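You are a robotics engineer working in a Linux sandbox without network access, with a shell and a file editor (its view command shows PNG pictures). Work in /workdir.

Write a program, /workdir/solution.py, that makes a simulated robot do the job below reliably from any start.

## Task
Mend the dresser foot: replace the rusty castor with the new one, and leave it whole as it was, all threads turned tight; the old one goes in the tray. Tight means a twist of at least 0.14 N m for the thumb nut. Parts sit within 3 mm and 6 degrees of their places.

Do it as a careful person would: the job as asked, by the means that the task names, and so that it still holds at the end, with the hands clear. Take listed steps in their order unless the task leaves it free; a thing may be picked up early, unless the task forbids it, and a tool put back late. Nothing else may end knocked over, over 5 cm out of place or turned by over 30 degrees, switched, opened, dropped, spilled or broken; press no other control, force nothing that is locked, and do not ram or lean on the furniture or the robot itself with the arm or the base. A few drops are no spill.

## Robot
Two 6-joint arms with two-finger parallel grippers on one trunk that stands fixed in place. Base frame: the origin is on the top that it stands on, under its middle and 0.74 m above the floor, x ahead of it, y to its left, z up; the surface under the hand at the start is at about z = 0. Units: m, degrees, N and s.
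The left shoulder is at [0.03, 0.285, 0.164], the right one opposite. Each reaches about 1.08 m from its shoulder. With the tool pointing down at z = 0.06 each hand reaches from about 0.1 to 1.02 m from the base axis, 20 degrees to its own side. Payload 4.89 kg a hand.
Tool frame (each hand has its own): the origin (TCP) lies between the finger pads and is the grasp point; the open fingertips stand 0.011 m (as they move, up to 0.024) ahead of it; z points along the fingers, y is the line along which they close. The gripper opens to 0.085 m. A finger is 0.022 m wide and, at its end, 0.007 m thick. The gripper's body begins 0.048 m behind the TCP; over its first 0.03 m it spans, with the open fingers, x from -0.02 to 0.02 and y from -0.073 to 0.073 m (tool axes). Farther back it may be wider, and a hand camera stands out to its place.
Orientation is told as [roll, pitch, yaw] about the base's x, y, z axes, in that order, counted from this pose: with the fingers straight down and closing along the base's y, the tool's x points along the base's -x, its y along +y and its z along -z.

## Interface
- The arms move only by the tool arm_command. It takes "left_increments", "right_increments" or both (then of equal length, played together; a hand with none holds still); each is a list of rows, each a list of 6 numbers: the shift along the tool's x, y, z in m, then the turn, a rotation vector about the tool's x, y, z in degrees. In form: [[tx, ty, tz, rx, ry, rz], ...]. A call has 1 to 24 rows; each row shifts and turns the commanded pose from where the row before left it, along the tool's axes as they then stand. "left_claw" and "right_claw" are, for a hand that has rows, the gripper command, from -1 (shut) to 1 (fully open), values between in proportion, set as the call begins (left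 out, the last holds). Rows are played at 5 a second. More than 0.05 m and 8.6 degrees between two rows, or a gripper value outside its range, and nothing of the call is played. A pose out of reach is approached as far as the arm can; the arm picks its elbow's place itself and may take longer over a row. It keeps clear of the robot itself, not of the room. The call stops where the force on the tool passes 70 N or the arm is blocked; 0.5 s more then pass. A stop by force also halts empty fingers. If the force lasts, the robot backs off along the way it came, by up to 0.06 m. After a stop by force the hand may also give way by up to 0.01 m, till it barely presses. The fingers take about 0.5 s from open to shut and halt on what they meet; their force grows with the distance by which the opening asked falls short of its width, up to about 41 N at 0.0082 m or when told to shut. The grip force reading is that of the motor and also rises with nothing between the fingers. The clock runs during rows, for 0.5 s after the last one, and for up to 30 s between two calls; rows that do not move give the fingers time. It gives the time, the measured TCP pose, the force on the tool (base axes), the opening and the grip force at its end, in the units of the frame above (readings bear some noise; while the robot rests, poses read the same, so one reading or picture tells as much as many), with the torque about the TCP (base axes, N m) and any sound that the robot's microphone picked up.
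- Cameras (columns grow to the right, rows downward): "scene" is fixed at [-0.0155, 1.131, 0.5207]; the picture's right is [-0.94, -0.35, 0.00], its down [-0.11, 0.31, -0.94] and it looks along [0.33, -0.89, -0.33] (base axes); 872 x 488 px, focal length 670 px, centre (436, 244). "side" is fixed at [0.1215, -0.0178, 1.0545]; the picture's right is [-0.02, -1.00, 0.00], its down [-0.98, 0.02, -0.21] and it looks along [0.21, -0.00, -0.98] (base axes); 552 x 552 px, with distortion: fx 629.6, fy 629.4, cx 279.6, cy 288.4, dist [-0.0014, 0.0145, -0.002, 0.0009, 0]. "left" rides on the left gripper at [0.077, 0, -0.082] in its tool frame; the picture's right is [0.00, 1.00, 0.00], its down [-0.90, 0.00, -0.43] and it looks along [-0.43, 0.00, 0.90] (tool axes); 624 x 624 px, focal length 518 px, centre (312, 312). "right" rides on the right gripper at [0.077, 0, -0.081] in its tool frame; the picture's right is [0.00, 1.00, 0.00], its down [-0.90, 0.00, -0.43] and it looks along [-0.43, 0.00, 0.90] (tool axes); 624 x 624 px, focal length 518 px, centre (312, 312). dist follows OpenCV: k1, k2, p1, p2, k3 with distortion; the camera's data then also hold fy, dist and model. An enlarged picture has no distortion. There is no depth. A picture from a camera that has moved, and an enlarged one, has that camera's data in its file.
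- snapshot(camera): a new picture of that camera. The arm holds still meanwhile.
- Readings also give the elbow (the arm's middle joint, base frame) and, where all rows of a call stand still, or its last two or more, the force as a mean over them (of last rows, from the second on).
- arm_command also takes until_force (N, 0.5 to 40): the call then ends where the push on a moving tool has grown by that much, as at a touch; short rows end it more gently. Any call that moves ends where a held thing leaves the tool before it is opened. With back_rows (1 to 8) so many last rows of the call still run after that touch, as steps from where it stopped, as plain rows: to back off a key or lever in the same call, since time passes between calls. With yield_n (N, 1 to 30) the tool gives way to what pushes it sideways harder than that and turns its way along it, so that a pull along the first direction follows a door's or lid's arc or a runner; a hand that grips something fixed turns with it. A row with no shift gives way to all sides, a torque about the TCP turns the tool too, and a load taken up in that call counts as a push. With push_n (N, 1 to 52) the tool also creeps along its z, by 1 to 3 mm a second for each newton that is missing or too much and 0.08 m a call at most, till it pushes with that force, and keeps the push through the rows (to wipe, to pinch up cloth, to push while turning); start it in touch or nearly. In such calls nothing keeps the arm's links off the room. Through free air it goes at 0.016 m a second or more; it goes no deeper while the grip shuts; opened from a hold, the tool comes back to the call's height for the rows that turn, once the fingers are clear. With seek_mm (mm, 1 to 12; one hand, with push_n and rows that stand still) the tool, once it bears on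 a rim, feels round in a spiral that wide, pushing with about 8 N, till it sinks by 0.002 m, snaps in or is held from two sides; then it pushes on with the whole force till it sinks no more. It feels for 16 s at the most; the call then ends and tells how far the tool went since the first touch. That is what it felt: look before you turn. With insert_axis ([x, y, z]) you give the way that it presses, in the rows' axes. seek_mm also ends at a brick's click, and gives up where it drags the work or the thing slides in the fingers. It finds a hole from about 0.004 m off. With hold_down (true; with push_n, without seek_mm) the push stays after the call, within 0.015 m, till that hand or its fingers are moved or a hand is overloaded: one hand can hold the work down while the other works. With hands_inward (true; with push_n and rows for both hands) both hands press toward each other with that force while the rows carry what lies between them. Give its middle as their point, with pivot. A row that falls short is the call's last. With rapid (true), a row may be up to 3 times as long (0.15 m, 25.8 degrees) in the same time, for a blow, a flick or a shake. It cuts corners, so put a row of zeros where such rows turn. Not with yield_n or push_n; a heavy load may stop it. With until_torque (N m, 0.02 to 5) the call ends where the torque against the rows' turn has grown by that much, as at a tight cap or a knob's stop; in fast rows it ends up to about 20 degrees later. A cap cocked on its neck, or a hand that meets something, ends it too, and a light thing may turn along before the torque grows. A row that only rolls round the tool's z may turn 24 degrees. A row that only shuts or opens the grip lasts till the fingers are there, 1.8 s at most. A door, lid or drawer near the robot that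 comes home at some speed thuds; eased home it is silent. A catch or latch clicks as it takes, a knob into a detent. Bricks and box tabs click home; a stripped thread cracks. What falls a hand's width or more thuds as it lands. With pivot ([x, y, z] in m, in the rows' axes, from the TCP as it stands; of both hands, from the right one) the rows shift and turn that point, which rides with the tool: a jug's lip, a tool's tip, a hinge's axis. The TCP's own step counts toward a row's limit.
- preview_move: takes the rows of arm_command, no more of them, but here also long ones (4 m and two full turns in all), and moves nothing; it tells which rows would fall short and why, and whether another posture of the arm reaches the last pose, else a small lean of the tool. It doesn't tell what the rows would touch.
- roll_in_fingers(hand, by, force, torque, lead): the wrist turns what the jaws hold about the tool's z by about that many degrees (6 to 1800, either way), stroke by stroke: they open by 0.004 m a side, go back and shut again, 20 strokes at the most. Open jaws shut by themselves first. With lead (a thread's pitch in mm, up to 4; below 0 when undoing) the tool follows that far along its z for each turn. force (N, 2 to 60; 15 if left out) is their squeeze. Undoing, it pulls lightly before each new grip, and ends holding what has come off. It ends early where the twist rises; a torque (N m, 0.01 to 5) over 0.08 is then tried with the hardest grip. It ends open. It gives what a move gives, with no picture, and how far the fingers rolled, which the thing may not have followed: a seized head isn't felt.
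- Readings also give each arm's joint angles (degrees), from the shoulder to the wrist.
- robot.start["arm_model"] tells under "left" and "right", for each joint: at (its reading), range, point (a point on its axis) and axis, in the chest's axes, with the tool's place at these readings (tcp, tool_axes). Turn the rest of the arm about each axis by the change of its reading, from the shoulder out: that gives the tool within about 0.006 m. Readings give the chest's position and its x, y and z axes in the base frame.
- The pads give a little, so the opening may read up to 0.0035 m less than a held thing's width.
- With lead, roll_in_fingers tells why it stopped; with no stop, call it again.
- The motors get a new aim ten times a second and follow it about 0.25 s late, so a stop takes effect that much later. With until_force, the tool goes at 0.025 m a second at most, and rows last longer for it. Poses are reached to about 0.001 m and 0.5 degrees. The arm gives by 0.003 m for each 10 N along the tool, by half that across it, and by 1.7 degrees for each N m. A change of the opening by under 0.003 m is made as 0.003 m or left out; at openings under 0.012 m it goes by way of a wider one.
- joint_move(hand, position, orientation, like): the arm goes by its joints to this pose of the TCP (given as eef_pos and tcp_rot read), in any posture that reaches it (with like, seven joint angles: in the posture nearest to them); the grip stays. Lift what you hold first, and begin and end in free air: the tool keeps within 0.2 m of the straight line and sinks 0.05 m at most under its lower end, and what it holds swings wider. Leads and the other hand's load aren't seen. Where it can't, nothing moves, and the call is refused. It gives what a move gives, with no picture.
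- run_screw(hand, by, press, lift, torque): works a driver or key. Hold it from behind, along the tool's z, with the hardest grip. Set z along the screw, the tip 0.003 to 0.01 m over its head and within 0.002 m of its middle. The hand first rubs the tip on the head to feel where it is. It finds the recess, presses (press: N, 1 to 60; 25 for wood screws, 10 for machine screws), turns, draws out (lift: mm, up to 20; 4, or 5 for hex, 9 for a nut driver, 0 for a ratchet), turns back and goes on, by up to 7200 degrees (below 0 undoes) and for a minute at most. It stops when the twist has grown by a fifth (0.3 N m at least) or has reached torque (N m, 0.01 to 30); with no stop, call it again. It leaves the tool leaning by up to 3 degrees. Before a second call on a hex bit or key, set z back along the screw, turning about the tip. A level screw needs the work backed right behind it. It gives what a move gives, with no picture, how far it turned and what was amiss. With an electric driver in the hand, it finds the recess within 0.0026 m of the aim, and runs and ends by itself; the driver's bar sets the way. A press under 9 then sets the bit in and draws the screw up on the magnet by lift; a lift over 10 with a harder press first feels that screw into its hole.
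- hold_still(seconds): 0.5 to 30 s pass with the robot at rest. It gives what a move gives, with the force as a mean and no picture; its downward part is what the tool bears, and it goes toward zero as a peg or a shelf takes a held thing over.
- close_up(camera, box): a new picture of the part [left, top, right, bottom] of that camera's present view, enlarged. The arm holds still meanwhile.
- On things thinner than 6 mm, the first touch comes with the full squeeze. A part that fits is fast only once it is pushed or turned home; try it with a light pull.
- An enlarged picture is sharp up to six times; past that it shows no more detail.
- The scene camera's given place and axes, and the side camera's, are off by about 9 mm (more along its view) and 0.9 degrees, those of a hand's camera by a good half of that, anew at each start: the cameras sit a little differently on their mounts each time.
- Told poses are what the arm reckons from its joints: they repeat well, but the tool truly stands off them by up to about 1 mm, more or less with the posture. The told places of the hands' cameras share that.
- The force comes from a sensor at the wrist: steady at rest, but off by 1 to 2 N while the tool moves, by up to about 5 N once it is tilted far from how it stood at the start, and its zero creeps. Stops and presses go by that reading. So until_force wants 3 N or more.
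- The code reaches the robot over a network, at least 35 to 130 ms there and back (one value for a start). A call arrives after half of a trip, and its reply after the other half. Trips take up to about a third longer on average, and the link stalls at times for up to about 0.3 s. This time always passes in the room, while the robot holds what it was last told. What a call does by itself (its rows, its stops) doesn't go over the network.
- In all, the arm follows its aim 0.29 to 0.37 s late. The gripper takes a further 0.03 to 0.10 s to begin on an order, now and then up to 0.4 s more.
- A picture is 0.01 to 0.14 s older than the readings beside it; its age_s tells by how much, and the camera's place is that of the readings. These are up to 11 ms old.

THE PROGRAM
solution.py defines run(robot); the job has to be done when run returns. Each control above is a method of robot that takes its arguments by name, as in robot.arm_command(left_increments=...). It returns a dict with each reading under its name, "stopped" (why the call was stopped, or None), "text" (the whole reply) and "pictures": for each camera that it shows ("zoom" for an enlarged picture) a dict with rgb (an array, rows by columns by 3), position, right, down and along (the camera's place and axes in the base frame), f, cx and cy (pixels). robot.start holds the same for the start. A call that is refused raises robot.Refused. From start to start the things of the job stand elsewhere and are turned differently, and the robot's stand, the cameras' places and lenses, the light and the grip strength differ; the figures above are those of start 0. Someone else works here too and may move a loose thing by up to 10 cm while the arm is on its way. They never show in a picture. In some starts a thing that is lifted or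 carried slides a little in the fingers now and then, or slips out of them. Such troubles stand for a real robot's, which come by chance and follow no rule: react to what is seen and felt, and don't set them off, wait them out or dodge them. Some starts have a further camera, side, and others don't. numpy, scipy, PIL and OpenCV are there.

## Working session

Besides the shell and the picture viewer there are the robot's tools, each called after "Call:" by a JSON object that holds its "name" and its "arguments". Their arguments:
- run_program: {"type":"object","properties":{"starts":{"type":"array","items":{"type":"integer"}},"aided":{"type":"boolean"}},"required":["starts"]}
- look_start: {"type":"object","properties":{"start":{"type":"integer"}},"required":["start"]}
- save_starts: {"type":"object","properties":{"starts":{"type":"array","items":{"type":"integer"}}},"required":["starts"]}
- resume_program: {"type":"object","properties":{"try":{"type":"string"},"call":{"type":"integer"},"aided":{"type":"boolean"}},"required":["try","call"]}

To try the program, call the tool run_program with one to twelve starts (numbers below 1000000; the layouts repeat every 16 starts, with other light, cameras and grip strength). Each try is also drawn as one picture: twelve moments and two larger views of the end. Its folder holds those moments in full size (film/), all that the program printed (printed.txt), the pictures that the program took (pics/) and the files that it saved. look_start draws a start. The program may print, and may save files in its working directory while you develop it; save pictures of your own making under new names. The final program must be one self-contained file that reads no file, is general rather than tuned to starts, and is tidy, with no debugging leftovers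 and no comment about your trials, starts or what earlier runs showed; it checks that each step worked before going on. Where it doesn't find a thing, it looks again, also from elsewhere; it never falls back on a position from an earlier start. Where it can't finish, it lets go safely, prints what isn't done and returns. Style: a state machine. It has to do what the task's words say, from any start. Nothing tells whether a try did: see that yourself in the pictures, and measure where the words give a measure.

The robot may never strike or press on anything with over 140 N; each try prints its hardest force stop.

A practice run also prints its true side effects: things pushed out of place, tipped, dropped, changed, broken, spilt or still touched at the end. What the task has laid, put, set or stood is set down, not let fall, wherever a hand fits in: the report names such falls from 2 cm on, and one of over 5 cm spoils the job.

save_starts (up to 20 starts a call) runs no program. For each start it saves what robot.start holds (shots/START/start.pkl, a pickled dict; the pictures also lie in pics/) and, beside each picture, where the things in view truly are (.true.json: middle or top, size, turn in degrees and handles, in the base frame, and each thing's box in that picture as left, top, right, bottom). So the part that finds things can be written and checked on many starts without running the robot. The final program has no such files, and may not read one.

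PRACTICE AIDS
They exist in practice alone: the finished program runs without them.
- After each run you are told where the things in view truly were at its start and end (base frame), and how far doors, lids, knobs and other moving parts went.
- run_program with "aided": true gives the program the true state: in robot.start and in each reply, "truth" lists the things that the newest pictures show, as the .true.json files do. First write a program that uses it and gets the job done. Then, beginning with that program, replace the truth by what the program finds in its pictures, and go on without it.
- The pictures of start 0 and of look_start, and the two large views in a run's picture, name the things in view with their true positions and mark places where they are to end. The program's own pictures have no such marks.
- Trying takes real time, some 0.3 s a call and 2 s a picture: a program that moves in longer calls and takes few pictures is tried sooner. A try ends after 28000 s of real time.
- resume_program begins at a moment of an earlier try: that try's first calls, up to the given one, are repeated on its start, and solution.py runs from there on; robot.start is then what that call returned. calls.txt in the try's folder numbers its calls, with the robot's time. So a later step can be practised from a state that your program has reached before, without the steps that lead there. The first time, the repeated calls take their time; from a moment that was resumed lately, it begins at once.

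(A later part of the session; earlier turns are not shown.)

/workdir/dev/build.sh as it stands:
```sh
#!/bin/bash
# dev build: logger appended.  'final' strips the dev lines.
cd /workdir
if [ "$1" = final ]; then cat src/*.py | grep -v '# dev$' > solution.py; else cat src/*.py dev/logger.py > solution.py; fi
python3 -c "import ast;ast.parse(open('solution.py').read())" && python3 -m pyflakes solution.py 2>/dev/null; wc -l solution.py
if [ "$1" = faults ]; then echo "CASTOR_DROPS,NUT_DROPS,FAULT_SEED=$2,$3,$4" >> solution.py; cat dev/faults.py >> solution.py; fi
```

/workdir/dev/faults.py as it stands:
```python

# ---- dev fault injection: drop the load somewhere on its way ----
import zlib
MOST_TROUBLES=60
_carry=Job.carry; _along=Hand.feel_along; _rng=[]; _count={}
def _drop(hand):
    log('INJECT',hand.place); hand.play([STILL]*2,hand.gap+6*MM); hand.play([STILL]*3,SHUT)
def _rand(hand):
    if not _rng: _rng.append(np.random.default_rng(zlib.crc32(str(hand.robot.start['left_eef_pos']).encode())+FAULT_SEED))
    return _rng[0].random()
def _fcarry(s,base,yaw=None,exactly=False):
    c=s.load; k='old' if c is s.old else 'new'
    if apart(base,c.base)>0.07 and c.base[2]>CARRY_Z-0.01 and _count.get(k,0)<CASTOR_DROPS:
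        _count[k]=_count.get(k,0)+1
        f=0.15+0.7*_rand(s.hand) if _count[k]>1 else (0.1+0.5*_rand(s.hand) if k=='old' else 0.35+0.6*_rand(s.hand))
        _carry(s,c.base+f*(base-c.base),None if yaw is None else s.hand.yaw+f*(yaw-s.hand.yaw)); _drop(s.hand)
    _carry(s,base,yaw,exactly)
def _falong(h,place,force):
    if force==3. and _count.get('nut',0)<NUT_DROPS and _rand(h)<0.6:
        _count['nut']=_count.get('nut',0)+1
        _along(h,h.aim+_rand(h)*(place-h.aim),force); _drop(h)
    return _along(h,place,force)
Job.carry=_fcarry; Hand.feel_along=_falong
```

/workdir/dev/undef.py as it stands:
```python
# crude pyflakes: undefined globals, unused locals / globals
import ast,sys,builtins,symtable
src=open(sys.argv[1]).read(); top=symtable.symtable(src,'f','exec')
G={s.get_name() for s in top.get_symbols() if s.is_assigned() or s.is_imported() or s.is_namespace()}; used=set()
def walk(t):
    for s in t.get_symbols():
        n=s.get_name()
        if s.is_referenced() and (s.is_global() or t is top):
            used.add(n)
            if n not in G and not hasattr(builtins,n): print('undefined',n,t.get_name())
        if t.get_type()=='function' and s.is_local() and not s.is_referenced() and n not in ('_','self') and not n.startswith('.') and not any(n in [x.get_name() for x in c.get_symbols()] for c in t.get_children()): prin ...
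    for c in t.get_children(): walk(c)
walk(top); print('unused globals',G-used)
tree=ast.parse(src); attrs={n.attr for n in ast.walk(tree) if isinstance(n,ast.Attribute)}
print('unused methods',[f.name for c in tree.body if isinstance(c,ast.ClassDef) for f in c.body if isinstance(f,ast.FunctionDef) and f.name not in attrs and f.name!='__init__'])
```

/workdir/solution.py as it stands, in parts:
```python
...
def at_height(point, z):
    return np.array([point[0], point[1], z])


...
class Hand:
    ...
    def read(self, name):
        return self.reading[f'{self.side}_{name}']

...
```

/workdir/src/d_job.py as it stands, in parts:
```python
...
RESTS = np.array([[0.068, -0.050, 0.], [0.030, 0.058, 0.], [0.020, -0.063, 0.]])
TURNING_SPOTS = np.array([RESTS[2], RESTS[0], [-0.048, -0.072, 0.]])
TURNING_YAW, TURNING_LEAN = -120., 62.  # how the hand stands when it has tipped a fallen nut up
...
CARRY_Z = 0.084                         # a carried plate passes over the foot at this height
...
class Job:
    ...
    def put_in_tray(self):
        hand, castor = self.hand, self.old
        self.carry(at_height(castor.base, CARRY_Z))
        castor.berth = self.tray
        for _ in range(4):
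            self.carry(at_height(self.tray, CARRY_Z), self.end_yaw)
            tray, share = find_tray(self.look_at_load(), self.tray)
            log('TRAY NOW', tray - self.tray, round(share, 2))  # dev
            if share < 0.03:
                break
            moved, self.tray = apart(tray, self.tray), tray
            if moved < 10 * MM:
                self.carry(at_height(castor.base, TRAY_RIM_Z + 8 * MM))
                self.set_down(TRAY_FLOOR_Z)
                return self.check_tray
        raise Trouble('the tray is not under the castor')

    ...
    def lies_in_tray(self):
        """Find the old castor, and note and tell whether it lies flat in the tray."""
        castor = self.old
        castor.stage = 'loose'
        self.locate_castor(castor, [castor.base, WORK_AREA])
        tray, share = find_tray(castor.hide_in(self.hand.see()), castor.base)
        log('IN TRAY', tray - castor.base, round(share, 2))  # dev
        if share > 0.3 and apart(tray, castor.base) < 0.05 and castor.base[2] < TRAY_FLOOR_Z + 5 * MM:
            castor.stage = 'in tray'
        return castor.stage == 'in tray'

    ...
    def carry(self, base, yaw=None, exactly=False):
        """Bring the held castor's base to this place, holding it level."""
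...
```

```bash
cd /workdir; cat src/a_shapes.py src/b_vision.py
```

```text
"""Mend the dresser foot: swap its rusty castor for the new one.

The right arm folds out of the way and the left arm does the work, guided by
its own camera. Lengths are in metres and angles in degrees, in the base frame.
"""
import itertools
from collections import Counter
from dataclasses import dataclass

import cv2
import numpy as np
from scipy.fft import fft2, ifft2, next_fast_len
from scipy.optimize import least_squares
from scipy.spatial.transform import Rotation

MM = 0.001
UP = np.array([0., 0., 1.])

# The parts.
NUT_R, NUT_H, BORE_R, PITCH = 0.012, 0.015, 0.0041, 0.00125
KNURL_H, COLLAR_R = 0.009, 0.0075       # a nut is a knurled disc with a collar under it
SLANT = 50.                             # the tilt of a nut that rests on knurl and collar
STUD_TIP_R, BOLT_R = 0.0031, 0.056
PLATE_T, CORNER_R, HOLE_R = 0.003, 0.014, 0.0042
WHEEL_R, WHEEL_W, TRAIL, AXLE_H = 0.022, 0.0175, 0.010, 0.041
HEAD_R, HEAD_H, FORK_W = 0.021, 0.010, 0.025
WOOD_AHEAD, WOOD_BEHIND, WOOD_SIDE, RIM_W = 0.095, 0.065, 0.090, 0.018
TRAY_HALF = 0.092

# Heights above the table.
BOARD_Z, TRAY_FLOOR_Z, TRAY_RIM_Z = 0.009, 0.013, 0.037
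WOOD_Z, STUD_Z, RIM_Z = 0.049, 0.062, 0.071
SEATED_Z = WOOD_Z + PLATE_T + NUT_H     # top of a nut that is home
STARTED_Z = 0.075                       # top of a nut at the start of its thread


# ---------------------------------------------------------------- geometry

def heading(angle):
    """Level unit vector(s) at this angle from the x axis."""
    angle = np.radians(angle)
    return np.stack([np.cos(angle), np.sin(angle), 0 * angle], -1)


def bearing(vector):
    return np.degrees(np.arctan2(vector[1], vector[0]))


def wrap(angle, period=360.):
    return (angle + period / 2) % period - period / 2


def turn(rotation_vector):
    return Rotation.from_rotvec(rotation_vector, degrees=True).as_matrix()


def turn_vector(matrix):
    return Rotation.from_matrix(matrix).as_rotvec(degrees=True)


def tilt_of(axes):
    return np.degrees(np.arccos(min(axes[2, 2], 1.)))


def upright(axes):
    """The axes, turned the shortest way so that their z points up."""
    return turn(np.degrees(np.cross(axes[:, 2], UP)) / np.sinc(tilt_of(axes) / 180)) @ axes


def at_height(point, z):
    return np.array([point[0], point[1], z])


def apart(a, b):
    """Level distance between points."""
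    return np.linalg.norm((np.asarray(a) - b)[..., :2], axis=-1)


def corners(centre, angle):
    """The three studs of the foot, or the three holes of a plate."""
    return centre + BOLT_R * heading(angle + np.array([0., 120., 240.]))


def fit_corners(points, angle):
    """The centre and the angle of the bolt triangle from some of its corners, given by number."""
    seen, model = np.array(list(points.values())), corners(0., angle)[list(points)]
    a, b = (p[:, 0] + 1j * p[:, 1] for p in (seen - seen.mean(0), model - model.mean(0)))
    angle += np.degrees(np.angle((a * b.conj()).sum()))
    return (seen - corners(0., angle)[list(points)]).mean(0), angle


def ring(radius, sense=1, centre=0.):
    """Points of a circular edge, and directions from the face across the edge."""
    rays = heading(np.arange(0, 360, 5.))
    return centre + radius * rays, sense * rays


def rounded(vertices, radius):
    """The same for a polygon (counter-clockwise) grown by a radius."""
    points, normals = [], []
    for a, b, c in zip(vertices, np.roll(vertices, -1, 0), np.roll(vertices, -2, 0)):
        along = np.arange(0, 1, MM / np.linalg.norm(b - a))
        bend = np.arange(0, (bearing(c - b) - bearing(b - a)) % 360, np.degrees(MM / radius))
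        points += [a + t * (b - a) for t in along] + [b] * len(bend)
        normals += [bearing(b - a) - 90 + t for t in [*0 * along, *bend]]
    normals = heading(np.array(normals))
    return np.array(points) + radius * normals, normals


# Outlines of flat faces: each is a list of edges about the face's own origin.
NUT = [ring(NUT_R), ring(BORE_R, -1)]
COLLAR = [ring(COLLAR_R)]
STUD = [ring(STUD_TIP_R)]
PLATE = [rounded(corners(0., 0.), CORNER_R)] + [ring(HOLE_R, -1, c) for c in corners(0., 0.)]
WOOD = [rounded(np.array([[WOOD_AHEAD, WOOD_SIDE, 0], [-WOOD_BEHIND, WOOD_SIDE, 0],
                          [-WOOD_BEHIND, -WOOD_SIDE, 0], [WOOD_AHEAD, -WOOD_SIDE, 0]]), 0.1 * MM)]


def wheel_points(base, fork):
    """Points on the tread of a castor; the x of the fork's axes is the way that it trails."""
    spokes = heading(np.arange(0, 360, 10.))[:, [0, 2, 1]]
    rims = [[TRAIL, side * (WHEEL_W / 2 - 1.5 * MM + bevel), AXLE_H] + (WHEEL_R - bevel) * spokes
            for side in (-1, 1) for bevel in (0, 1.5 * MM)]
    return base + np.vstack(rims) @ fork.T

# ------------------------------------------------------------------ vision

class View:
    """A picture of the hand camera; mount corrects the camera's told pose."""

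    def __init__(self, picture, mount, blinds=()):
        self.picture = picture
        told = np.column_stack([picture[name] for name in ('right', 'down', 'along')])
        self.axes = told @ turn(mount[3:])
        self.position = picture['position'] + told @ mount[:3]
        self.focal = picture['f']
        self.middle = np.array([picture['cx'], picture['cy']]) - 0.5
        self.clear = np.ones(picture['rgb'].shape[:2], np.uint8)
        self.blurred = {}
        for body in blinds:
            self.hide(body)

    def pixels(self, points):
        local = (points - self.position) @ self.axes
        flat = self.focal * local[..., :2] / np.maximum(local[..., 2:], MM)
        return (flat + self.middle).astype(np.float32)

    def on_level(self, pixel, z):
        ray = self.axes @ np.append((pixel - self.middle) / self.focal, 1.)
        return self.position + ray * (z - self.position[2]) / ray[2]

    def pixel_size(self, point):
        return np.linalg.norm(point - self.position) / self.focal

    def hide(self, body):
        """Leave out of account what the hull of these points covers."""
        cv2.fillConvexPoly(self.clear, cv2.convexHull(self.pixels(body).astype(np.int32)), 0)

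    def sees(self, grid):
        return cv2.remap(self.clear, self.pixels(grid), None, cv2.INTER_NEAREST) > 0

    def shades(self, blur=0.7):
        """The logarithm of the colours, in which edges look alike in any light."""
        blur = round(max(blur, 0.7), 1)
        if blur not in self.blurred:
            rgb = self.picture['rgb'].astype(np.float32)
            self.blurred[blur] = np.log(cv2.GaussianBlur(rgb, (0, 0), blur) + 8)
        return self.blurred[blur]

    def sample(self, image, grid):
        return cv2.remap(image, self.pixels(grid), None, cv2.INTER_LINEAR,
                         borderMode=cv2.BORDER_REPLICATE)


def edge_field(shades, faint):
    """Per pixel, the doubled direction of the gradient, weighted 0 to 1 by its strength."""
    first, second = np.gradient(shades, axis=(0, 1))
    aa, bb, ab = (first * first).sum(-1), (second * second).sum(-1), (first * second).sum(-1)
    field = np.dstack([aa - bb, 2 * ab]) / (aa + bb + faint ** 2)[..., None]
    return field.astype(np.float32)


class Plan:
    """A square of a plane, level unless axes are given, as seen face on; made from a view."""

    def __init__(self, view, centre, half, step, axes=np.eye(3)):
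        ticks = np.arange(-half, half + step / 2, step)
        x, y = np.meshgrid(ticks, ticks, indexing='ij')
        self.points = centre + np.stack([x, y, 0 * x], -1) @ axes.T
        self.step = step
        self.seen = view.sees(self.points)
        self.shades = view.sample(view.shades(0.6 * step / view.pixel_size(centre)), self.points)
        edges = edge_field(self.shades, 0.06) @ np.array([1, 1j], np.complex64) * self.seen
        self.spectrum = fft2(edges, [next_fast_len(len(ticks))] * 2)

    def match(self, outline, angle=0.):
        """For each place, how well the edges follow the outline laid there (up to 1)."""
        points, normals = (np.vstack(part) @ turn(angle * UP).T for part in zip(*outline))
        cells = np.round(points[:, :2] / self.step).astype(int)
        kernel = np.zeros_like(self.spectrum)
        np.add.at(kernel, tuple(-cells.T), (normals @ [1, -1j, 0]) ** 2 / len(cells))
        return ifft2(self.spectrum * fft2(kernel)).real[:len(self.seen), :len(self.seen)]

    def best_match(self, outline, angles, allowed=True):
        """The score, place and angle at which an outline fits best."""
        found = []
        for angle in angles:
            score = self.match(outline, angle) * allowed
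            cell = np.unravel_index(score.argmax(), score.shape)
            found.append((float(score[cell]), self.points[cell], float(angle)))
        return max(found, key=lambda match: match[0])

    def ring_mean(self, image, inner, outer):
        half = int(outer / self.step)
        radius = np.hypot(*np.mgrid[-half:half + 1, -half:half + 1]) * self.step
        kernel = ((radius >= inner) & (radius <= outer)).astype(np.float32)
        return cv2.filter2D(image, -1, kernel / kernel.sum())

    def peaks(self, score, least):
        """The places where a score has a peak, with the scores, best first."""
        size = 2 * int(8 * MM / self.step) + 1
        tops = (score >= cv2.dilate(score, np.ones((size, size)))) & (score > least)
        return sorted(zip(self.points[tops], score[tops]), key=lambda peak: -peak[1])[:12]

    def nuts(self, least):
        red, green, blue = np.moveaxis(self.shades, -1, 0)
        brass = (green - blue) - 1.5 * (red - green)
        brighter = self.ring_mean(brass, 6 * MM, 10 * MM) - self.ring_mean(brass, 15 * MM, 20 * MM)
        score = 0.5 * self.match(NUT[:1]) + 0.3 * self.match(NUT[1:]) + np.clip(brighter, -0.1, 0.3)
        return self.peaks(score, least)

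    def yellowness(self):
        return self.shades @ np.float32([-0.8, 1.8, -1.]) * self.seen

    def brass(self):
        """The places of nut-sized patches of yellow, with their scores, best first."""
        yellow = self.yellowness()
        yellow = np.maximum(yellow - np.median(yellow[self.seen]), 0.)
        return self.peaks(self.ring_mean(yellow, 0, 9 * MM) - self.ring_mean(yellow, 17 * MM, 22 * MM), 0.17)

    def studs(self, least):
        steel = self.shades[..., 2] - self.shades[..., 0]
        bluer = self.ring_mean(steel, 0, 2.5 * MM) - self.ring_mean(steel, 5 * MM, 8 * MM)
        return self.peaks(0.7 * self.match(STUD) + np.clip(bluer, -0.1, 0.3), least)


def first_edges(view, points, normals, reach):
    """How far along each normal the first clear edge lies (NaN where there is none)."""
    ticks = np.arange(-reach - 1.5 * MM, reach, 0.1 * MM)
    grid = points[:, None] + ticks[:, None] * normals[:, None]
    slope = np.linalg.norm(np.gradient(view.sample(view.shades(), grid), axis=1), axis=-1)
    slope = cv2.GaussianBlur(slope, (7, 1), 1.2)
    near = ticks > -reach
    seen = view.sees(grid)[:, near].all(1)
    grain = np.median(slope[seen][:, ~near]) if seen.any() else 0.
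    slope = slope[:, near]
    least = np.maximum(0.35 * slope.max(1, keepdims=True), 3 * grain + 0.001)
    inner = slope[:, 1:-1]
    edge = (inner >= slope[:, :-2]) & (inner > slope[:, 2:]) & (inner > least)
    return np.where(edge.any(1) & seen, ticks[near][edge.argmax(1) + 1], np.nan), seen


def edge_misses(view, points, normals, centre, axes, reach):
    """How far (mm) the edges in a view lie from a flat outline, and how its pose changes that."""
    arms, across = points @ axes.T, normals @ axes.T
    offsets, seen = first_edges(view, centre + arms, across, reach * MM)
    rays = centre + arms - view.position
    levers = across - np.outer((across * rays).sum(1) / (rays @ axes[:, 2]), axes[:, 2])
    return offsets / MM, np.hstack([levers, np.cross(arms, levers)]), seen


def fit_outline(views, outline, centre, axes=np.eye(3), shift=(3, 3, 0), twist=(0, 0, 0), reach=1.5):
    """Refine the pose of a flat face from its edges in one or more views.

    shift (mm) and twist (degrees) tell how far the pose may be off along and about the base
    axes, and reach (mm) how far from the outline its edges are sought. Returns the centre, the
    axes, and the share of the outline's visible part that lies on an edge.
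    """
    points, normals = (np.vstack(part) for part in zip(*outline))
    parts = np.repeat(np.eye(len(outline)), [len(edge[0]) for edge in outline], 0)
    spread = np.r_[np.multiply(shift, MM), np.radians(twist), [0.5 * MM] * len(outline)]
    moved = np.zeros(len(spread))
    for span in (reach, reach, (reach + 1) / 2, 1.):
        offsets, levers, seen = map(np.concatenate, zip(
            *(edge_misses(view, points, normals, centre, axes, span) for view in views)))
        found = np.isfinite(offsets)
        if found.sum() < 20:
            return centre, axes, 0.
        rows = (np.hstack([levers, np.vstack([parts] * len(views))]) * spread)[found] / MM
        offsets, weights = offsets[found], np.ones(found.sum())
        for scale in (1., 0.6, 0.4, 0.3, 0.3, 0.3):
            weighted = rows.T * weights ** 2
            step = np.linalg.solve(weighted @ rows + 0.5 * np.eye(len(spread)),
                                   weighted @ offsets - 0.5 * moved)
            misses = offsets - rows @ step
            weights = 1 / (1 + (misses / scale) ** 2)
        moved[:6] += step[:6]
        centre = centre + (step * spread)[:3]
        axes = turn(np.degrees((step * spread)[3:6])) @ axes
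    return centre, axes, (abs(misses) < 0.45).sum() / max(seen.sum(), len(seen) / 2)


def find_nut(view, guess, within):
    """The top of an upright nut near the guess and at its height, or None."""
    for top, score in Plan(view, guess, within + 20 * MM, 0.6 * MM).nuts(0.45):
        if apart(top, guess) < within:
            top, _, quality = fit_outline([view], NUT, top)
            if score > 0.7 or quality > 0.55:
                return top
    return None


def shows_collar(view, top):
    """Whether the flat-lying nut with this top is upside down."""
    plan = Plan(view, top, 16 * MM, 0.4 * MM)
    bore = plan.match(NUT[1:]) * (apart(plan.points, top) < 6 * MM)
    log('COLLAR', round(float(plan.match(COLLAR).flat[bore.argmax()]), 2), round(float(bore.max()), 2))  # dev
    return bore.max() > 0.3 and plan.match(COLLAR).flat[bore.argmax()] > 0.11


def nut_axis(view, top):
    """The axis (collar to top face) of a nut that lies flat or aslant, as seen from above."""
    def score(axes):
        face = top + KNURL_H / 2 * at_height(axes[:, 2], 0.)
        plan = Plan(view, face, 18 * MM, 0.4 * MM, axes)
        return (plan.match(NUT) * (apart(plan.points, face) < 4.5 * MM)).max()

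    axes = max([np.eye(3), *turn(SLANT * heading(np.arange(0, 360, 10.)))], key=score)
    log('AXIS', round(float(score(np.eye(3))), 2), round(float(max(map(score, turn(SLANT * heading(np.arange(0, 360, 10.)))))), 2))  # dev
    return -UP if tilt_of(axes) == 0 and shows_collar(view, top) else axes[:, 2]


def find_fallen_nut(view, guess):
    """The knurl's middle and the axis of a nut, from its silhouette as seen from above, or None."""
    plan = Plan(view, guess, 35 * MM, 0.5 * MM)
    yellow = plan.yellowness()
    votes = np.clip((yellow - np.percentile(yellow, 96) + 0.17) / 0.08, -1, 1)
    offsets = (plan.points - guess)[40:-40, 40:-40]
    shapes = [(None, (apart(offsets, 0.) > BORE_R) & (apart(offsets, 0.) < NUT_R))]
    for axis in heading(np.arange(0, 360, 5.)):
        depth, aside = KNURL_H / 2 - offsets @ axis, abs(offsets @ np.cross(UP, axis))
        radius = np.where(depth < KNURL_H, NUT_R, COLLAR_R)
        shapes.append((axis, (depth > 0) & (depth < NUT_H) & (aside < radius)))
    near, poses = apart(plan.points, guess) < 10 * MM, []
    for axis, shape in shapes:
        score = cv2.filter2D(votes, -1, shape.astype(np.float32)) * near
        cell = np.unravel_index(score.argmax(), score.shape)
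        poses.append((score[cell], score[cell] / shape.sum(), plan.points[cell], axis))
    _, share, middle, axis = max(poses, key=lambda pose: pose[0])
    if axis is None:
        axis = nut_axis(view, middle + (NUT_H - NUT_R) * UP)
    log('FALLEN', round(share, 2), middle, axis.round(2), round(poses[0][0]), round(max(p[0] for p in poses[1:])))  # dev
    return (middle, axis) if share > 0.4 else None


def find_stud(view, guess, within):
    """The tip of a stud near the guess, or None."""
    for tip, _ in Plan(view, guess, within + 10 * MM, 0.4 * MM).studs(0.3):
        if apart(tip, guess) < within:
            tip, _, quality = fit_outline([view], STUD, tip, reach=1.)
            if quality > 0.6:
                return tip
    return None


def find_plate(view, guess, axes, within, turns=(0.,), outline=PLATE):
    """The centre and the axes of a castor plate's top that lies about as guessed, or None."""
    plan = Plan(view, guess, within + 0.08, max(0.8 * MM, 2 * view.pixel_size(guess)), axes)
    score, centre, angle = plan.best_match(outline, turns, apart(plan.points, guess) < within)
    centre, found, quality = fit_outline([view], outline, centre, axes @ turn(angle * UP), (3, 3, 3), (3, 3, 3))
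    log('PLATE', round(score, 2), round(quality, 2), centre - guess, turn_vector(found @ axes.T))  # dev
    return (centre, found) if score > 0.55 or (score > 0.25 and quality > 0.48) else None


def find_loose_plate(views, guess, avoid):
    """The same for a plate that lies anywhere near, level or askew, from views of two sides."""
    tilts = [turn(tilt * heading(way)) for tilt in (0, 12, 24, 36)
             for way in np.linspace(0, 360, max(tilt // 2, 1), endpoint=False)]
    seeds = []
    for axes, z in itertools.product(tilts, np.arange(-0.04, 0.13, 0.028)):
        plan = Plan(views[0], at_height(guess, z), 0.24, 3 * MM, axes)
        heights = plan.points[..., 2]
        allowed = (heights > BOARD_Z + tilt_of(axes) * 0.5 * MM) & (heights < 0.09)
        if avoid is not None:
            allowed &= apart(plan.points, avoid) > 0.06
        if allowed.any():
            score, centre, angle = plan.best_match(PLATE, range(0, 120, 5), allowed)
            seeds.append((score, centre, axes @ turn(angle * UP)))
    poses = []
    for _, centre, axes in sorted(seeds, key=lambda seed: -seed[0])[:30]:
        for some, reach in ((views[:1], 4.), (views, 5.), (views, 2.)):
            centre, axes, _ = fit_outline(some, PLATE, centre, axes, (8, 8, 12), (8, 8, 4), reach)
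        scores = [Plan(view, centre, 0.075, 1.5 * MM, axes).match(PLATE)[50, 50] for view in views]
        poses.append((np.mean(scores), centre, axes))
    score, centre, axes = max(poses, key=lambda pose: pose[0])
    log('LOOSE', round(score, 2), centre, turn_vector(axes), round(tilt_of(axes), 1))  # dev
    return (centre, axes) if score > 0.4 else None


def find_wood(view, guess, angle):
    """The centre and the angle of the foot from the outline of its wood, or None."""
    plan = Plan(view, guess, 0.26, 1.5 * MM)
    score, centre, angle = plan.best_match(WOOD, angle + np.arange(-45, 46, 1.5))
    centre, axes, _ = fit_outline([view], WOOD, centre, turn(angle * UP), twist=(0, 0, 2), reach=2.)
    log('WOOD', round(score, 2), centre - guess, round(bearing(axes[:, 0]), 1))  # dev
    return (centre, bearing(axes[:, 0])) if score > 0.5 else None


def find_fork(view, base, axes):
    """The axes of the fork of a castor whose plate has this pose, from its wheel's outline."""
    blur = max(0.5 * MM / view.pixel_size(base + AXLE_H * UP), 1.)
    field = edge_field(view.shades(blur), 0.08 / blur)

    def score(angle):
        hull = cv2.convexHull(view.pixels(wheel_points(base, axes @ turn(angle * UP))))[:, 0]
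        hull = np.vstack([hull, hull[:1]])
        run = np.r_[0, np.cumsum(np.linalg.norm(np.diff(hull, axis=0), axis=1))]
        marks = np.linspace(0, run[-1], 120, endpoint=False)
        rim = np.column_stack([np.interp(marks, run, hull[:, k]) for k in (0, 1)])
        doubled = 2 * np.arctan2(*(np.roll(rim, -1, 0) - np.roll(rim, 1, 0)).T[::-1])
        edges = cv2.remap(field, rim[None].astype(np.float32), None, cv2.INTER_LINEAR)[0]
        return float(np.mean(edges[:, 0] * np.cos(doubled) - edges[:, 1] * np.sin(doubled)))

    angle = max(np.arange(-180, 180, 1.5), key=score)
    log('FORK', wrap(angle - 180), round(score(angle), 2))  # dev
    return axes @ turn(angle * UP)


def find_tray(view, guess):
    """The middle of the square that best covers what is red, and the share of it seen so."""
    plan = Plan(view, at_height(guess, TRAY_RIM_Z), 0.3, 3 * MM)
    red, green, blue = np.moveaxis(plan.shades, -1, 0)
    votes = np.where((red - green) - 1.5 * abs(green - blue) > 0.25, 1., -1.) * plan.seen
    offsets = (plan.points - at_height(guess, TRAY_RIM_Z))[55:-55, 55:-55]
    scores = []
    for angle in range(0, 90, 5):
        square = abs(offsets @ turn(angle * UP)).max(-1) < TRAY_HALF
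        scores.append(cv2.filter2D(votes, -1, square / square.sum(), borderType=cv2.BORDER_CONSTANT))
    score = np.max(scores, 0)
    return at_height(plan.points[score > score.max() - 0.01].mean(0), TRAY_FLOOR_Z), score.max()


def find_seated_nuts(view, guess):
    """The centre and the angle of the foot from the triangle of its three nuts, or None."""
    peaks = Plan(view, at_height(guess, SEATED_Z), 0.25, MM).nuts(0.5)
    for trio in itertools.combinations([top for top, _ in peaks], 3):
        tops = np.array(trio)
        if abs(apart(tops, np.roll(tops, 1, 0)) - BOLT_R * 3 ** 0.5).max() < 5 * MM:
            centre = tops.mean(0)
            wood = Plan(view, at_height(centre, WOOD_Z), 0.16, 1.5 * MM)
            near = apart(wood.points, centre) < 15 * MM
            spokes = [bearing(top - centre) for top in tops]
            return centre, wood.best_match(WOOD, spokes, near)[2]
    return None


def calibrate(sights, centre, angle):
    """The camera's mount and the foot's pose from sights of the three seated nuts.

    A sight is a picture, the number of a nut and its pixel. Also returns the largest miss.
    """
    def misses(x):
        tops = corners(np.append(x[6:8], SEATED_Z), x[8])
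        seen = [(View(picture, x[:6]).on_level(pixel, SEATED_Z) - tops[k])[:2] / (0.2 * MM)
                for picture, k, pixel in sights]
        return np.concatenate(seen + [x[:3] / (5 * MM), x[3:6] / 0.6])

    fit = least_squares(misses, np.r_[np.zeros(6), centre[:2], angle], loss='soft_l1',
                        x_scale=[MM] * 3 + [0.1] * 3 + [MM, MM, 0.1])
    return fit.x[:6], np.append(fit.x[6:8], WOOD_Z), fit.x[8], abs(fit.fun[:-6]).max() * 0.2 * MM
```

```bash
cd /workdir; cat src/c_hand.py; cat dev/logger.py
```

```text
# -------------------------------------------------------------------- hand

DOWN = np.diag([-1., 1., -1.])          # the tool's axes with the fingers straight down
STILL = [0.] * 6
FULLY_OPEN, SHUT, THINNEST = 0.085, 0.012, 0.0135
CAMERA_AT, CAMERA_ALONG = np.array([0.077, 0., -0.082]), np.array([-0.432, 0., 0.902])
LOOK_LEAN = 25.6                        # at this lean the camera looks straight down
TRAVEL_Z = 0.155                        # from here up the fingers pass over all on the board
YAWS = np.arange(-186., 107., 2.)       # what the left wrist reaches all over the board

# A finger and its linkage in mm: back from the tip, out from the pad, and half the width.
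FINGER_HULL = np.array([[0, 7, 11], [6, 14, 11], [50, 32, 14.5], [97, 50, 15]]) * MM
FINGER_PIECES = np.array([[[0, 7, 11], [40, 7, 11]], [[6, 14, 7], [42, 14, 7]],
                          [[42, 28, 14], [100, 52, 20]]]) * MM


class Trouble(Exception):
    """A step did not work."""


def attitude(yaw, lean=0., tip=0.):
    """Tool axes that lean about the closing line and tip across it; the camera is opposite yaw."""
    return Rotation.from_euler('ZYX', [yaw, lean, tip], degrees=True).as_matrix() @ DOWN


def angles_of(axes, near):
    """The yaw, lean and tip of tool axes, the yaw being taken near the given one."""
    yaw, lean, tip = Rotation.from_matrix(axes @ DOWN).as_euler('ZYX', degrees=True)
    return np.array([near + wrap(yaw - near), lean, tip])


def tip_reach(gap):
    """How far the fingertips stand ahead of the tool point."""
    return np.sqrt(0.0575 ** 2 - (gap / 2 - 0.0057) ** 2) - 0.0329


def room(obstacles, place, axes, gap):
    """The least distance from the fingers and the camera to any of the obstacle points."""
    x, y, z = ((obstacles - place) @ axes).T
    back = tip_reach(gap) - z
    out, half = (np.interp(back, FINGER_HULL[:, 0], FINGER_HULL[:, k]) for k in (1, 2))
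    fingers = np.max([abs(y) - gap / 2 - out, abs(x) - half, -back], 0)
    camera = np.max([abs(x - 0.06) - 0.045, abs(y) - 0.03, z + 0.06], 0)
    return min(fingers.min(), camera.min())


class Hand:
    """One arm. It keeps track of the commanded pose, since all rows are relative to that."""

    def __init__(self, robot, side, reading):
        self.robot, self.side, self.reading = robot, side, reading
        self.aim, self.aim_axes = self.place, self.axes
        self.angles = angles_of(self.axes, 0.)
        self.mount = np.zeros(6)
        self.squeezing = False

    def read(self, name):
        return self.reading[f'{self.side}_{name}']

    @property
    def place(self):
        return np.array(self.read('eef_pos'))

    @property
    def axes(self):
        return attitude(*self.read('tcp_rot')[::-1])

    @property
    def yaw(self):
        return self.angles[0]

    @property
    def gap(self):
        return self.read('finger_gap')

    @property
    def holding(self):
        return self.squeezing and self.gap > THINNEST

    @property
    def upthrust(self):
        """The upward force on the tool; a load or a pull makes it less."""
        return self.reading.get(f'{self.side}_mean force', self.read('ft_force'))[2]

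    @property
    def twist(self):
        """The torque against a clockwise turn."""
        return self.read('torque')[2]

    def increments(self, rows):
        return {f'{self.side}_increments': np.array(rows, float).tolist()}

    def play(self, rows, gap=None, trust=0., **options):
        """Play rows and tell whether a force or torque given in the options ended them."""
        claw = {}
        if gap is not None:
            claw[f'{self.side}_claw'], self.squeezing = 2 * gap / FULLY_OPEN - 1, gap == SHUT
        stopped = None
        while rows and not stopped:
            batch, rows = rows[:24], rows[24:]
            self.reading = self.robot.arm_command(**self.increments(batch), **claw, **options)
            stopped = self.reading['stopped']
            self.track(batch, 1. if stopped else 0. if rows else trust)
        if self.squeezing and not self.holding:
            raise Trouble('there is nothing between the fingers')
        if stopped and 'asked' not in stopped:
            raise Trouble(stopped)
        return bool(stopped)

    def track(self, rows, trust):
        """Follow the commanded pose; trust (0 to 1) is how far the measured one corrects it."""
        for row in rows:
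            self.aim = self.aim + self.aim_axes @ row[:3]
            self.aim_axes = self.aim_axes @ turn(row[3:])
        if np.linalg.norm(self.place - self.aim) > 6 * MM:
            trust = 1.
        self.aim = self.aim + trust * (self.place - self.aim)
        self.aim_axes = self.aim_axes @ turn(trust * turn_vector(self.aim_axes.T @ self.axes))
        joints = self.read('joint angles')
        rough = (joints[-1] - joints[0]) * (1 if self.side == 'left' else -1)
        self.angles = angles_of(self.aim_axes, rough)
        self.angles[1:] = self.angles[1:].round()

    def rows_through(self, stops, step=0.045, swing=7.5):
        """The rows that lead in straight lines through stops, each a place and angles."""
        rows, axes = [], self.aim_axes
        for (a, angles_a), (b, angles_b) in itertools.pairwise([(self.aim, self.angles), *stops]):
            change = np.subtract(angles_b, angles_a)
            count = int(max(np.linalg.norm(b - a) / step, abs(change).sum() / swing)) + 1
            for done in np.arange(1, count + 1) / count:
                following = attitude(*(angles_a + done * change))
                rows.append([*((b - a) @ axes / count), *turn_vector(axes.T @ following)])
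                axes = following
        return rows

    def reaches(self, stops):
        preview = self.robot.preview_move(**self.increments(self.rows_through(stops, 0.1, 60.)))
        return 'fall short' not in preview['text']

    def move(self, place, angles=None, gap=None, step=0.045, trust=0.4):
        stop = np.asarray(place), self.angles if angles is None else angles
        self.play(self.rows_through([stop], step), gap, trust)
        if np.linalg.norm(self.place - place) > 6 * MM:
            raise Trouble('a place is out of reach')

    def settle(self, place, angles):
        """Move, and make up for what the joints fall short by."""
        for _ in range(3):
            self.move(place, angles, step=0.02, trust=0.8)
            if apart(self.place, place) < 0.4 * MM:
                break

    def rise(self, z):
        if self.aim[2] < z - MM:
            self.move(at_height(self.aim, z))

    def shift_rows(self, height, step):
        """Rows that go straight up by this height."""
        count = int(abs(height) / step) + 1
        return [[*(height / count * UP @ self.aim_axes), 0., 0., 0.]] * count

    def feel_to(self, z, force=5.):
        """Go straight up or down to this height, where nothing should be in the way."""
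        height = z - self.aim[2]
        if abs(height) > MM and self.play(self.shift_rows(height, 5 * MM), until_force=force):
            raise Trouble('something is in the way')

    def feel_along(self, place, force, angles=None):
        """Go slowly to a place, and tell whether the way was free."""
        rows = self.rows_through([(place, self.angles if angles is None else angles)], 5 * MM)
        return not self.play(rows, trust=0.4, until_force=force)

    def touch_down(self, z, beyond, above):
        """Sink to a touch that is due at height z, give or take what is allowed."""
        for _ in range(2):
            slow = min(self.aim[2] - z, 5 * MM)
            rows = self.shift_rows(z + slow - self.aim[2], 5 * MM)
            if not self.play(rows + self.shift_rows(-slow - beyond, 1.5 * MM), until_force=4.):
                raise Trouble('there is nothing underneath')
            log('TOUCH', round((self.place[2] - z) * 1e3, 1))  # dev
            if self.place[2] < z + 4 * MM:
                break
        if self.place[2] > z + above:
            raise Trouble('the load does not come all the way down')

    def grip(self, gap):
        self.play([STILL] * 3, gap)

    def roll_rows(self, angle, pitch=0., most=23.9):
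        """Rows that roll counter-clockwise by angle and follow a thread of this pitch."""
        count = int(abs(angle) / most) + 1
        return [[0., 0., -pitch * angle / 360 / count, 0., 0., -angle / count]] * count

    def see(self):
        """A view with the fingers left out of account."""
        picture = self.robot.snapshot(camera=self.side)['pictures'][self.side]
        fingers = [np.array([[x * half, side * (self.gap / 2 + y * out), tip_reach(self.gap) - back]
                             for back, out, half in piece for x in (-1, 1) for y in (0, 1)])
                   for piece in FINGER_PIECES for side in (-1, 1)]
        return View(picture, self.mount, [self.place + body @ self.axes.T for body in fingers])

    def look(self, target, distance, yaw, lean):
        """A view of the target from this far off, or None if the arm does not get there."""
        self.rise(TRAVEL_Z)
        angles = yaw, lean, 0.
        place = target - attitude(*angles) @ (CAMERA_AT + distance * CAMERA_ALONG)
        if not self.reaches([(place, angles)]):
            return None
        self.move(place, angles, FULLY_OPEN)
        return self.see()

    def views(self, target, distance):
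        """Views of the target: from straight above, then from farther off and other sides."""
        for farther, yaw in ((0., 0.), (0., 45.), (0.12, 0.), (0.06, -45.), (0.12, 80.)):
            view = self.look(target, distance + farther, yaw, LOOK_LEAN)
            if view is not None:
                yield view

# ---- dev logger ----
_LOG=open('log.txt','w',buffering=1)
def log(*a):
    with np.printoptions(precision=4,suppress=True,linewidth=250): print(*a,file=_LOG)
class _Proxy:
    def __init__(s,r): s._r=r; s.start=r.start; s.Refused=r.Refused; s.n=0; s.last={}
    def __getattr__(s,name):
        def f(**k):
            s.n+=1
            d=getattr(s._r,name)(**k)
            txt=' | '.join(l for l in d['text'].split('\n') if not l.startswith(('left_','right_','chest','time','right joints','left joints')))
            txt=txt.replace('the force on the tool changed by as much as was asked; the commanded pose now lies on the row\'s line, as far along as the tool got','FORCE')[:260]
            if 'right_eef_pos' in d:
                side='left' if 'left_increments' in k else 'right' if 'right_increments' in k else s.last.get('side','left'); s.last['side']=side
                rows=k.get(side+'_increments',[]); a={x:(round(y,3) if isinstance(y,float) else y) for x,y in k.items() if 'increments' not in x}
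                log(f"#{s.n} t{d['time']}",side[0].upper()+f'{len(rows)}r',a or '',d[side+'_eef_pos'],d[side+'_tcp_rot'],'F',d.get(side+'_mean force',d[side+'_ft_force']),'T',d[side+'_torque'],'g',d[side+'_finger_gap'],d[side+'_gripper_force'],txt)
            else:
                log(f'#{s.n}',name,txt if name=='preview_move' else '')
                if d.get('truth') and name!='preview_move':
                    log('   TRUTH',[(t['name'].replace('castor ','').replace('thumb ',''),t['centre'],t.get('yaw',t.get('now')),t.get('tilt','')) for t in d['truth'] if 'centre' in t and t['name'] in ('thumb nut','new castor','rusty castor','dresser foot','new castor fork','rusty castor fork','tray')])
            return d
        return f
_run=run
def run(robot): _run(_Proxy(robot))
```

```bash
cd /workdir; sed -n 300,336p src/d_job.py; grep -n "^#47[5-9] \|^#48[0-9] \|^#49[0-2] " runs/021_start10/log.txt | head -3; awk '/^#474 /,/^#494 /' runs/021_start10/log.txt | cut -c1-330
```

```text
            nut.stage, nut.spot[2] = 'laid', WOOD_Z + NUT_H
            return self.choose
        return self.fetch_nut

    def fetch_nut(self):
        """Bring a stray nut to its rest; one that is not upright goes into the open, tipped up."""
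        hand, nut = self.hand, self.nut
        middle = self.foot.place(nut.spot) - (NUT_H - KNURL_H) * (nut.axis[2] < 0) * UP
        nut.tries += 1
        place, (angles, offset, lean) = self.roomiest([middle], nut.grips(), nut.tries * 3 * MM)
        spots = RESTS[[nut.stud]] if nut.axis[2] == 1 else TURNING_SPOTS
        endings = [((yaw, lean, 0.), offset) for yaw in nut.end_yaws(angles[0], lean)]
        end, (end_angles, _) = self.roomiest(self.foot.place(spots + (WOOD_Z + NUT_R) * UP), endings, 2 * MM)
        hand.move(at_height(place, TRAVEL_Z), angles, NUT_GAP)
        hand.settle(at_height(place, TRAVEL_Z), angles)
        if not hand.feel_along(place, 4.) and hand.place[2] > place[2] + 5 * MM:
            raise Trouble('something is in the way')
        hand.grip(SHUT)
        self.load = nut
        hand.feel_to(TRAVEL_Z)
        hand.move(at_height(end, TRAVEL_Z), (end_angles[0], 0., 0.))
        hand.settle(at_height(end, TRAVEL_Z), end_angles)
        hand.touch_down(end[2], 8 * MM, 8 * MM)
        hand.grip(NUT_GAP)
        self.load, nut.spot, nut.tries = None, self.foot.spot(end), 0
        hand.rise(TRAVEL_Z)
        hand.move(hand.aim, (hand.yaw, 0., 0.))
        return self.choose

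    def take_nut(self):
        """Bring a nut onto the tip of its stud."""
        hand = self.hand
        goal = self.foot.place(at_height(STUDS[self.nut.stud], STARTED_Z))
        first, last = self.free_sector()
        self.reach_for_nut(self.carrying_yaw(goal, np.arange(first, last, 2.)))
        self.load = self.nut
        hand.grip(SHUT)
713:#475 t783.4 L14r {'left_claw': 1.0} [0.286, -0.0138, 0.2218] [-0.2, 25.7, 0.3] F [-0.1, 1.1, 2.2] T [-0.12, -0.2, -0.02] g 0.0853 0.1 
714:#476 snapshot 
725:#477 preview_move every row is in reach
#474 preview_move every row is in reach
#475 t783.4 L14r {'left_claw': 1.0} [0.286, -0.0138, 0.2218] [-0.2, 25.7, 0.3] F [-0.1, 1.1, 2.2] T [-0.12, -0.2, -0.02] g 0.0853 0.1 
#476 snapshot 
   TRUTH [('dresser foot', [0.276, -0.002, 0.04], -84.0, 0), ('new castor', [0.203, -0.273, 0.014], 107.0, 0), ('nut', [0.326, -0.056, 0.057], -64.0, 0), ('nut', [0.276, 0.047, 0.057], 51.0, 0), ('nut', [0.286, -0.122, 0.017], -138.0, 0), ('rusty castor', [0.267, -0.012, 0.054], -84.0, 0), ('rusty fork', [0.252, -0.014, 0.067], 
WOOD 0.83 [0.0003 0.0002 0.    ] 6.6
PLATE 0.92 0.92 [-0.0001  0.0001 -0.0013] [ 0.5204 -0.0442 -0.0999]
FORK 0.0 0.72
FOOT [ 0.253  -0.0134  0.049 ] 6.5
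AXIS 0.8 0.63
COLLAR -0.0 0.98
AXIS 0.63 0.55
COLLAR -0.01 0.97
STATE find_stray_nut
#477 preview_move every row is in reach
#478 t785.9 L4r {'left_claw': 1.0} [0.3262, -0.1484, 0.2916] [0.3, 25.5, 0.1] F [-0.1, 1.5, 2.0] T [-0.18, -0.17, 0.03] g 0.0853 0.2 
#479 snapshot 
   TRUTH [('dresser foot', [0.276, -0.002, 0.04], -84.0, 0), ('new castor', [0.203, -0.273, 0.014], 107.0, 0), ('nut', [0.326, -0.056, 0.057], -64.0, 0), ('nut', [0.276, 0.047, 0.057], 51.0, 0), ('nut', [0.286, -0.122, 0.017], -138.0, 0), ('rusty castor', [0.267, -0.012, 0.054], -84.0, 0), ('rusty fork', [0.252, -0.014, 0.067], 
#480 preview_move every row is in reach
#481 t787.4 L3r {'left_claw': 1.0} [0.3207, -0.1214, 0.1642] [0.1, 25.6, 0.1] F [0.0, 1.3, 2.1] T [-0.14, -0.18, 0.01] g 0.0853 0.0 
#482 snapshot 
   TRUTH [('dresser foot', [0.276, -0.002, 0.04], -84.0, 0), ('new castor', [0.203, -0.273, 0.014], 107.0, 0), ('nut', [0.326, -0.056, 0.057], -64.0, 0), ('nut', [0.276, 0.047, 0.057], 51.0, 0), ('nut', [0.286, -0.122, 0.017], -138.0, 0), ('rusty castor', [0.267, -0.012, 0.054], -84.0, 0), ('rusty fork', [0.252, -0.014, 0.067], 
AXIS 0.85 0.5
COLLAR -0.02 0.99
FALLEN 0.99 [ 0.2866 -0.1224  0.021 ] [0. 0. 1.] 1564 848
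STATE fetch_nut
#483 preview_move every row is in reach
ROOMIEST [ 0.2866 -0.1224  0.0395] [94.  0.  0.] 3.0 0 [0.0]
#484 preview_move every row is in reach
ROOMIEST [ 0.28   -0.0738  0.0795] [-186.    0.    0.] 2.0 0 []
#485 t792.6 L16r {'left_claw': -0.153} [0.2869, -0.1223, 0.1545] [0.2, 0.2, 94.0] F [-0.6, 0.3, 1.2] T [-0.04, -0.07, 0.01] g 0.0364 0.1 
#486 t793.5 L1r  [0.2868, -0.1223, 0.1543] [0.2, 0.2, 93.9] F [-0.8, 0.6, 1.4] T [-0.08, -0.1, 0.0] g 0.0364 0.0 
#487 t798.8 L23r {'until_force': 4.0} [0.2869, -0.1216, 0.0401] [-0.3, 0.0, 93.9] F [-0.7, 0.2, 1.1] T [-0.05, -0.1, 0.01] g 0.0364 0.1 
#488 t800.2 L3r {'left_claw': -0.718} [0.2875, -0.1222, 0.0402] [-0.3, 0.0, 93.9] F [-0.84, 0.34, 1.22] T [-0.07, -0.12, 0.0] g 0.0122 0.0 
TROUBLE fetch_nut there is nothing between the fingers
STATE let_go
#489 t801.7 L3r {'left_claw': np.float64(-0.153)} [0.2875, -0.1222, 0.0401] [-0.3, 0.0, 93.9] F [-0.87, 0.36, 1.25] T [-0.07, -0.15, 0.0] g 0.0364 0.0 
#490 t803.0 L3r  [0.2872, -0.1222, 0.1563] [-0.2, -0.2, 93.9] F [-0.8, 0.6, 0.8] T [-0.08, -0.12, -0.02] g 0.0364 0.1 
STATE choose
#491 preview_move every row is in reach
#492 t806.9 L16r {'left_claw': 1.0} [0.2879, -0.0138, 0.2218] [0.1, 25.8, 0.2] F [-0.1, 0.7, 2.0] T [-0.09, -0.2, -0.02] g 0.0853 0.1 
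#493 snapshot 
   TRUTH [('dresser foot', [0.276, -0.002, 0.04], -84.0, 0), ('new castor', [0.203, -0.273, 0.014], 107.0, 0), ('nut', [0.326, -0.056, 0.057], -64.0, 0), ('nut', [0.276, 0.047, 0.057], 51.0, 0), ('nut', [0.236, -0.144, 0.017], -141.0, 0), ('rusty castor', [0.267, -0.012, 0.054], -84.0, 0), ('rusty fork', [0.252, -0.014, 0.067], 
WOOD 0.86 [ 0.0002 -0.0002  0.    ] 6.6
PLATE 0.92 0.93 [-0.0001  0.0001 -0.0014] [ 0.5616 -0.0595 -0.1044]
FORK 0.0 0.7
FOOT [ 0.2531 -0.0136  0.049 ] 6.5
AXIS 0.82 0.64
COLLAR -0.0 0.98
AXIS 0.64 0.55
COLLAR -0.01 0.96
STATE find_stray_nut
#494 preview_move every row is in reach
```

```bash
cd /workdir; python3 - <<'E'
import re
p='src/d_job.py'; s=open(p).read()
s=s.replace("TURNING_SPOTS = np.array([RESTS[2], RESTS[0], [-0.048, -0.072, 0.]])","TURNING_SPOTS = np.array([RESTS[2], [-0.048, -0.072, 0.]])")
s=s.replace("        hand, castor = self.hand, self.old\n        self.carry(at_height(castor.base, CARRY_Z))","        castor = self.old\n        self.carry(at_height(castor.base, CARRY_Z))")
open(p,'w').write(s)
E
dev/build.sh final; awk 'length>100{print FNR": "length}' solution.py | tr '\n' ' '; python3 dev/undef.py solution.py; cat /tmp/s20.py; cat dev/nutdrop.py
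```

```text
1422 solution.py
239: 109 272: 101 367: 112 431: 101 775: 103 781: 104 910: 106 990: 109 1118: 101 1140: 101 1168: 101 1180: 109 1229: 102 1235: 101 1239: 103 1259: 101 1269: 114 1270: 112 1285: 103 1301: 107 1306: 104 1376: 104 1406: 102 unused spokes wheel_points
unused marks score
unused tops misses
unused side see
undefined self top
unused view nuts_home
unused offset fetch_nut
unused ends obstacles
unused obstacles roomiest
unused yaws room_on_way
unused tops room_on_way
unused globals {'HOLE_R', 'run'}
unused methods []
import sys,re,ast,glob,numpy as np
run=sys.argv[1]
for s in sys.argv[2:]:
    print('==',s,end=' '); out=[]; foot=None; truth=None
    for l in open(f'/workdir/runs/{run}_start{s}/log.txt'):
        l=l.rstrip()
        if l.startswith('#'): n=int(l[1:].split()[0]); last=l
        elif 'TRUTH' in l: truth=ast.literal_eval(l.split('TRUTH')[1].strip())
        elif l.startswith('FOOT'):
            v=np.array(re.findall(r'-?\d+\.\d*',l),float); foot=v[:2],np.radians(v[3])
        elif l.startswith('INJECT'): out.append(f'\n@{n}')
        elif l.startswith('END'): out.append('\nEND '+str([(round(t[1][2]*1e3),t[3]) for t in truth if t[0]=='nut']))
        elif l.startswith('FALLEN'):
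            v=np.array(re.findall(r'-?\d+\.?\d*',l),float); m=v[1:4]; d=m[:2]-foot[0]; c,s_=np.cos(foot[1]),np.sin(foot[1])
            t=min((t for t in truth if t[0]=='nut'),key=lambda t:np.hypot(t[1][0]-m[0],t[1][1]-m[1])); k=0
            a='%d'%round(np.degrees(np.arccos(v[6])))+('' if abs(v[6])==1 else '/%d'%np.degrees(np.arctan2(v[5],v[4])-foot[1]))
            out.append(f'|#{n} ({1e3*(c*d[0]+s_*d[1]):.0f},{1e3*(-s_*d[0]+c*d[1]):.0f}) {a}'+(f' TRUE{t[3]}' if abs(t[3]-int(a.split("/")[0]))>8 else ''))
        elif l.startswith('ROOMIEST'):
            v=np.array(re.findall(r'-?\d+\.?\d*',l),float)
            if k%2==0: out.append(f'r{v[6]:g}[{v[4]:.0f},{v[5]:.0f},o{v[7]:.0f}>{v[8]:.0f}]')
            k+=1
        elif l.startswith('TROUBLE'): out.append('!'+' '.join(l.split()[-3:]))
    print(' '.join(out)[:1100])

# ---- dev experiment: undo nuts, then tip them over again and again ----
import zlib
def run(robot):
    job=Job(_Proxy(robot)); h=job.hand
    rng=np.random.default_rng(zlib.crc32(str(robot.start['left_eef_pos']).encode())+SEED)
    left=[N_DROPS]
    def tip_over():
        if not left[0]: log('END'); h.rise(0.3); return None
        left[0]-=1
        job.nut=nut=job.nuts[rng.integers(3)]; rest=job.rest(nut)
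        job.reach_for_nut(job.carrying_yaw(rest,YAWS)); job.load=nut; h.grip(SHUT); h.feel_to(TRAVEL_Z)
        stud=job.foot.place(STUDS[nut.stud])
        if rng.random()<0.3:
            h.move(at_height(rest,TRAVEL_Z),(-60.,0,0)); p=job.foot.place(np.array([rng.uniform(-.02,.06),-0.125,0.])); z=0.10
        else: p=stud+rng.uniform(0.35,1)*(rest-stud); z=rng.uniform(0.095,0.12)
        out=bearing(p-job.foot.centre)
        for _ in range(200):
            ang=(rng.uniform(-150,-60) if rng.random()<.7 else rng.uniform(40,100),rng.uniform(45,62),0.)
            q=at_height(p,z)-0.0185*at_height(attitude(*ang)[:,2],0.)
            if room(job.obstacles(p),q,attitude(*ang),NUT_GAP)>3*MM and h.reaches([(at_height(q,TRAVEL_Z),(ang[0],0,0)),(at_height(q,TRAVEL_Z),ang),(q,ang)]): break
            z+=0.0005
        h.move(at_height(q,TRAVEL_Z),(ang[0],0,0)); h.move(h.aim,ang); h.move(q,ang); log('INJECT',q,np.array(ang))
        h.grip(NUT_GAP); h.rise(TRAVEL_Z); h.move(h.aim,(ang[0],0,0))
        h.squeezing=False; job.load=None; nut.stage,nut.spot='stray',job.foot.spot(q)
        return job.let_go
    job.take_old_castor=tip_over
    job.run()
```

```bash
cd /workdir; dev/build.sh; rm -rf /tmp/src_022; cp -r src /tmp/src_022
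```

```text
1476 solution.py
```

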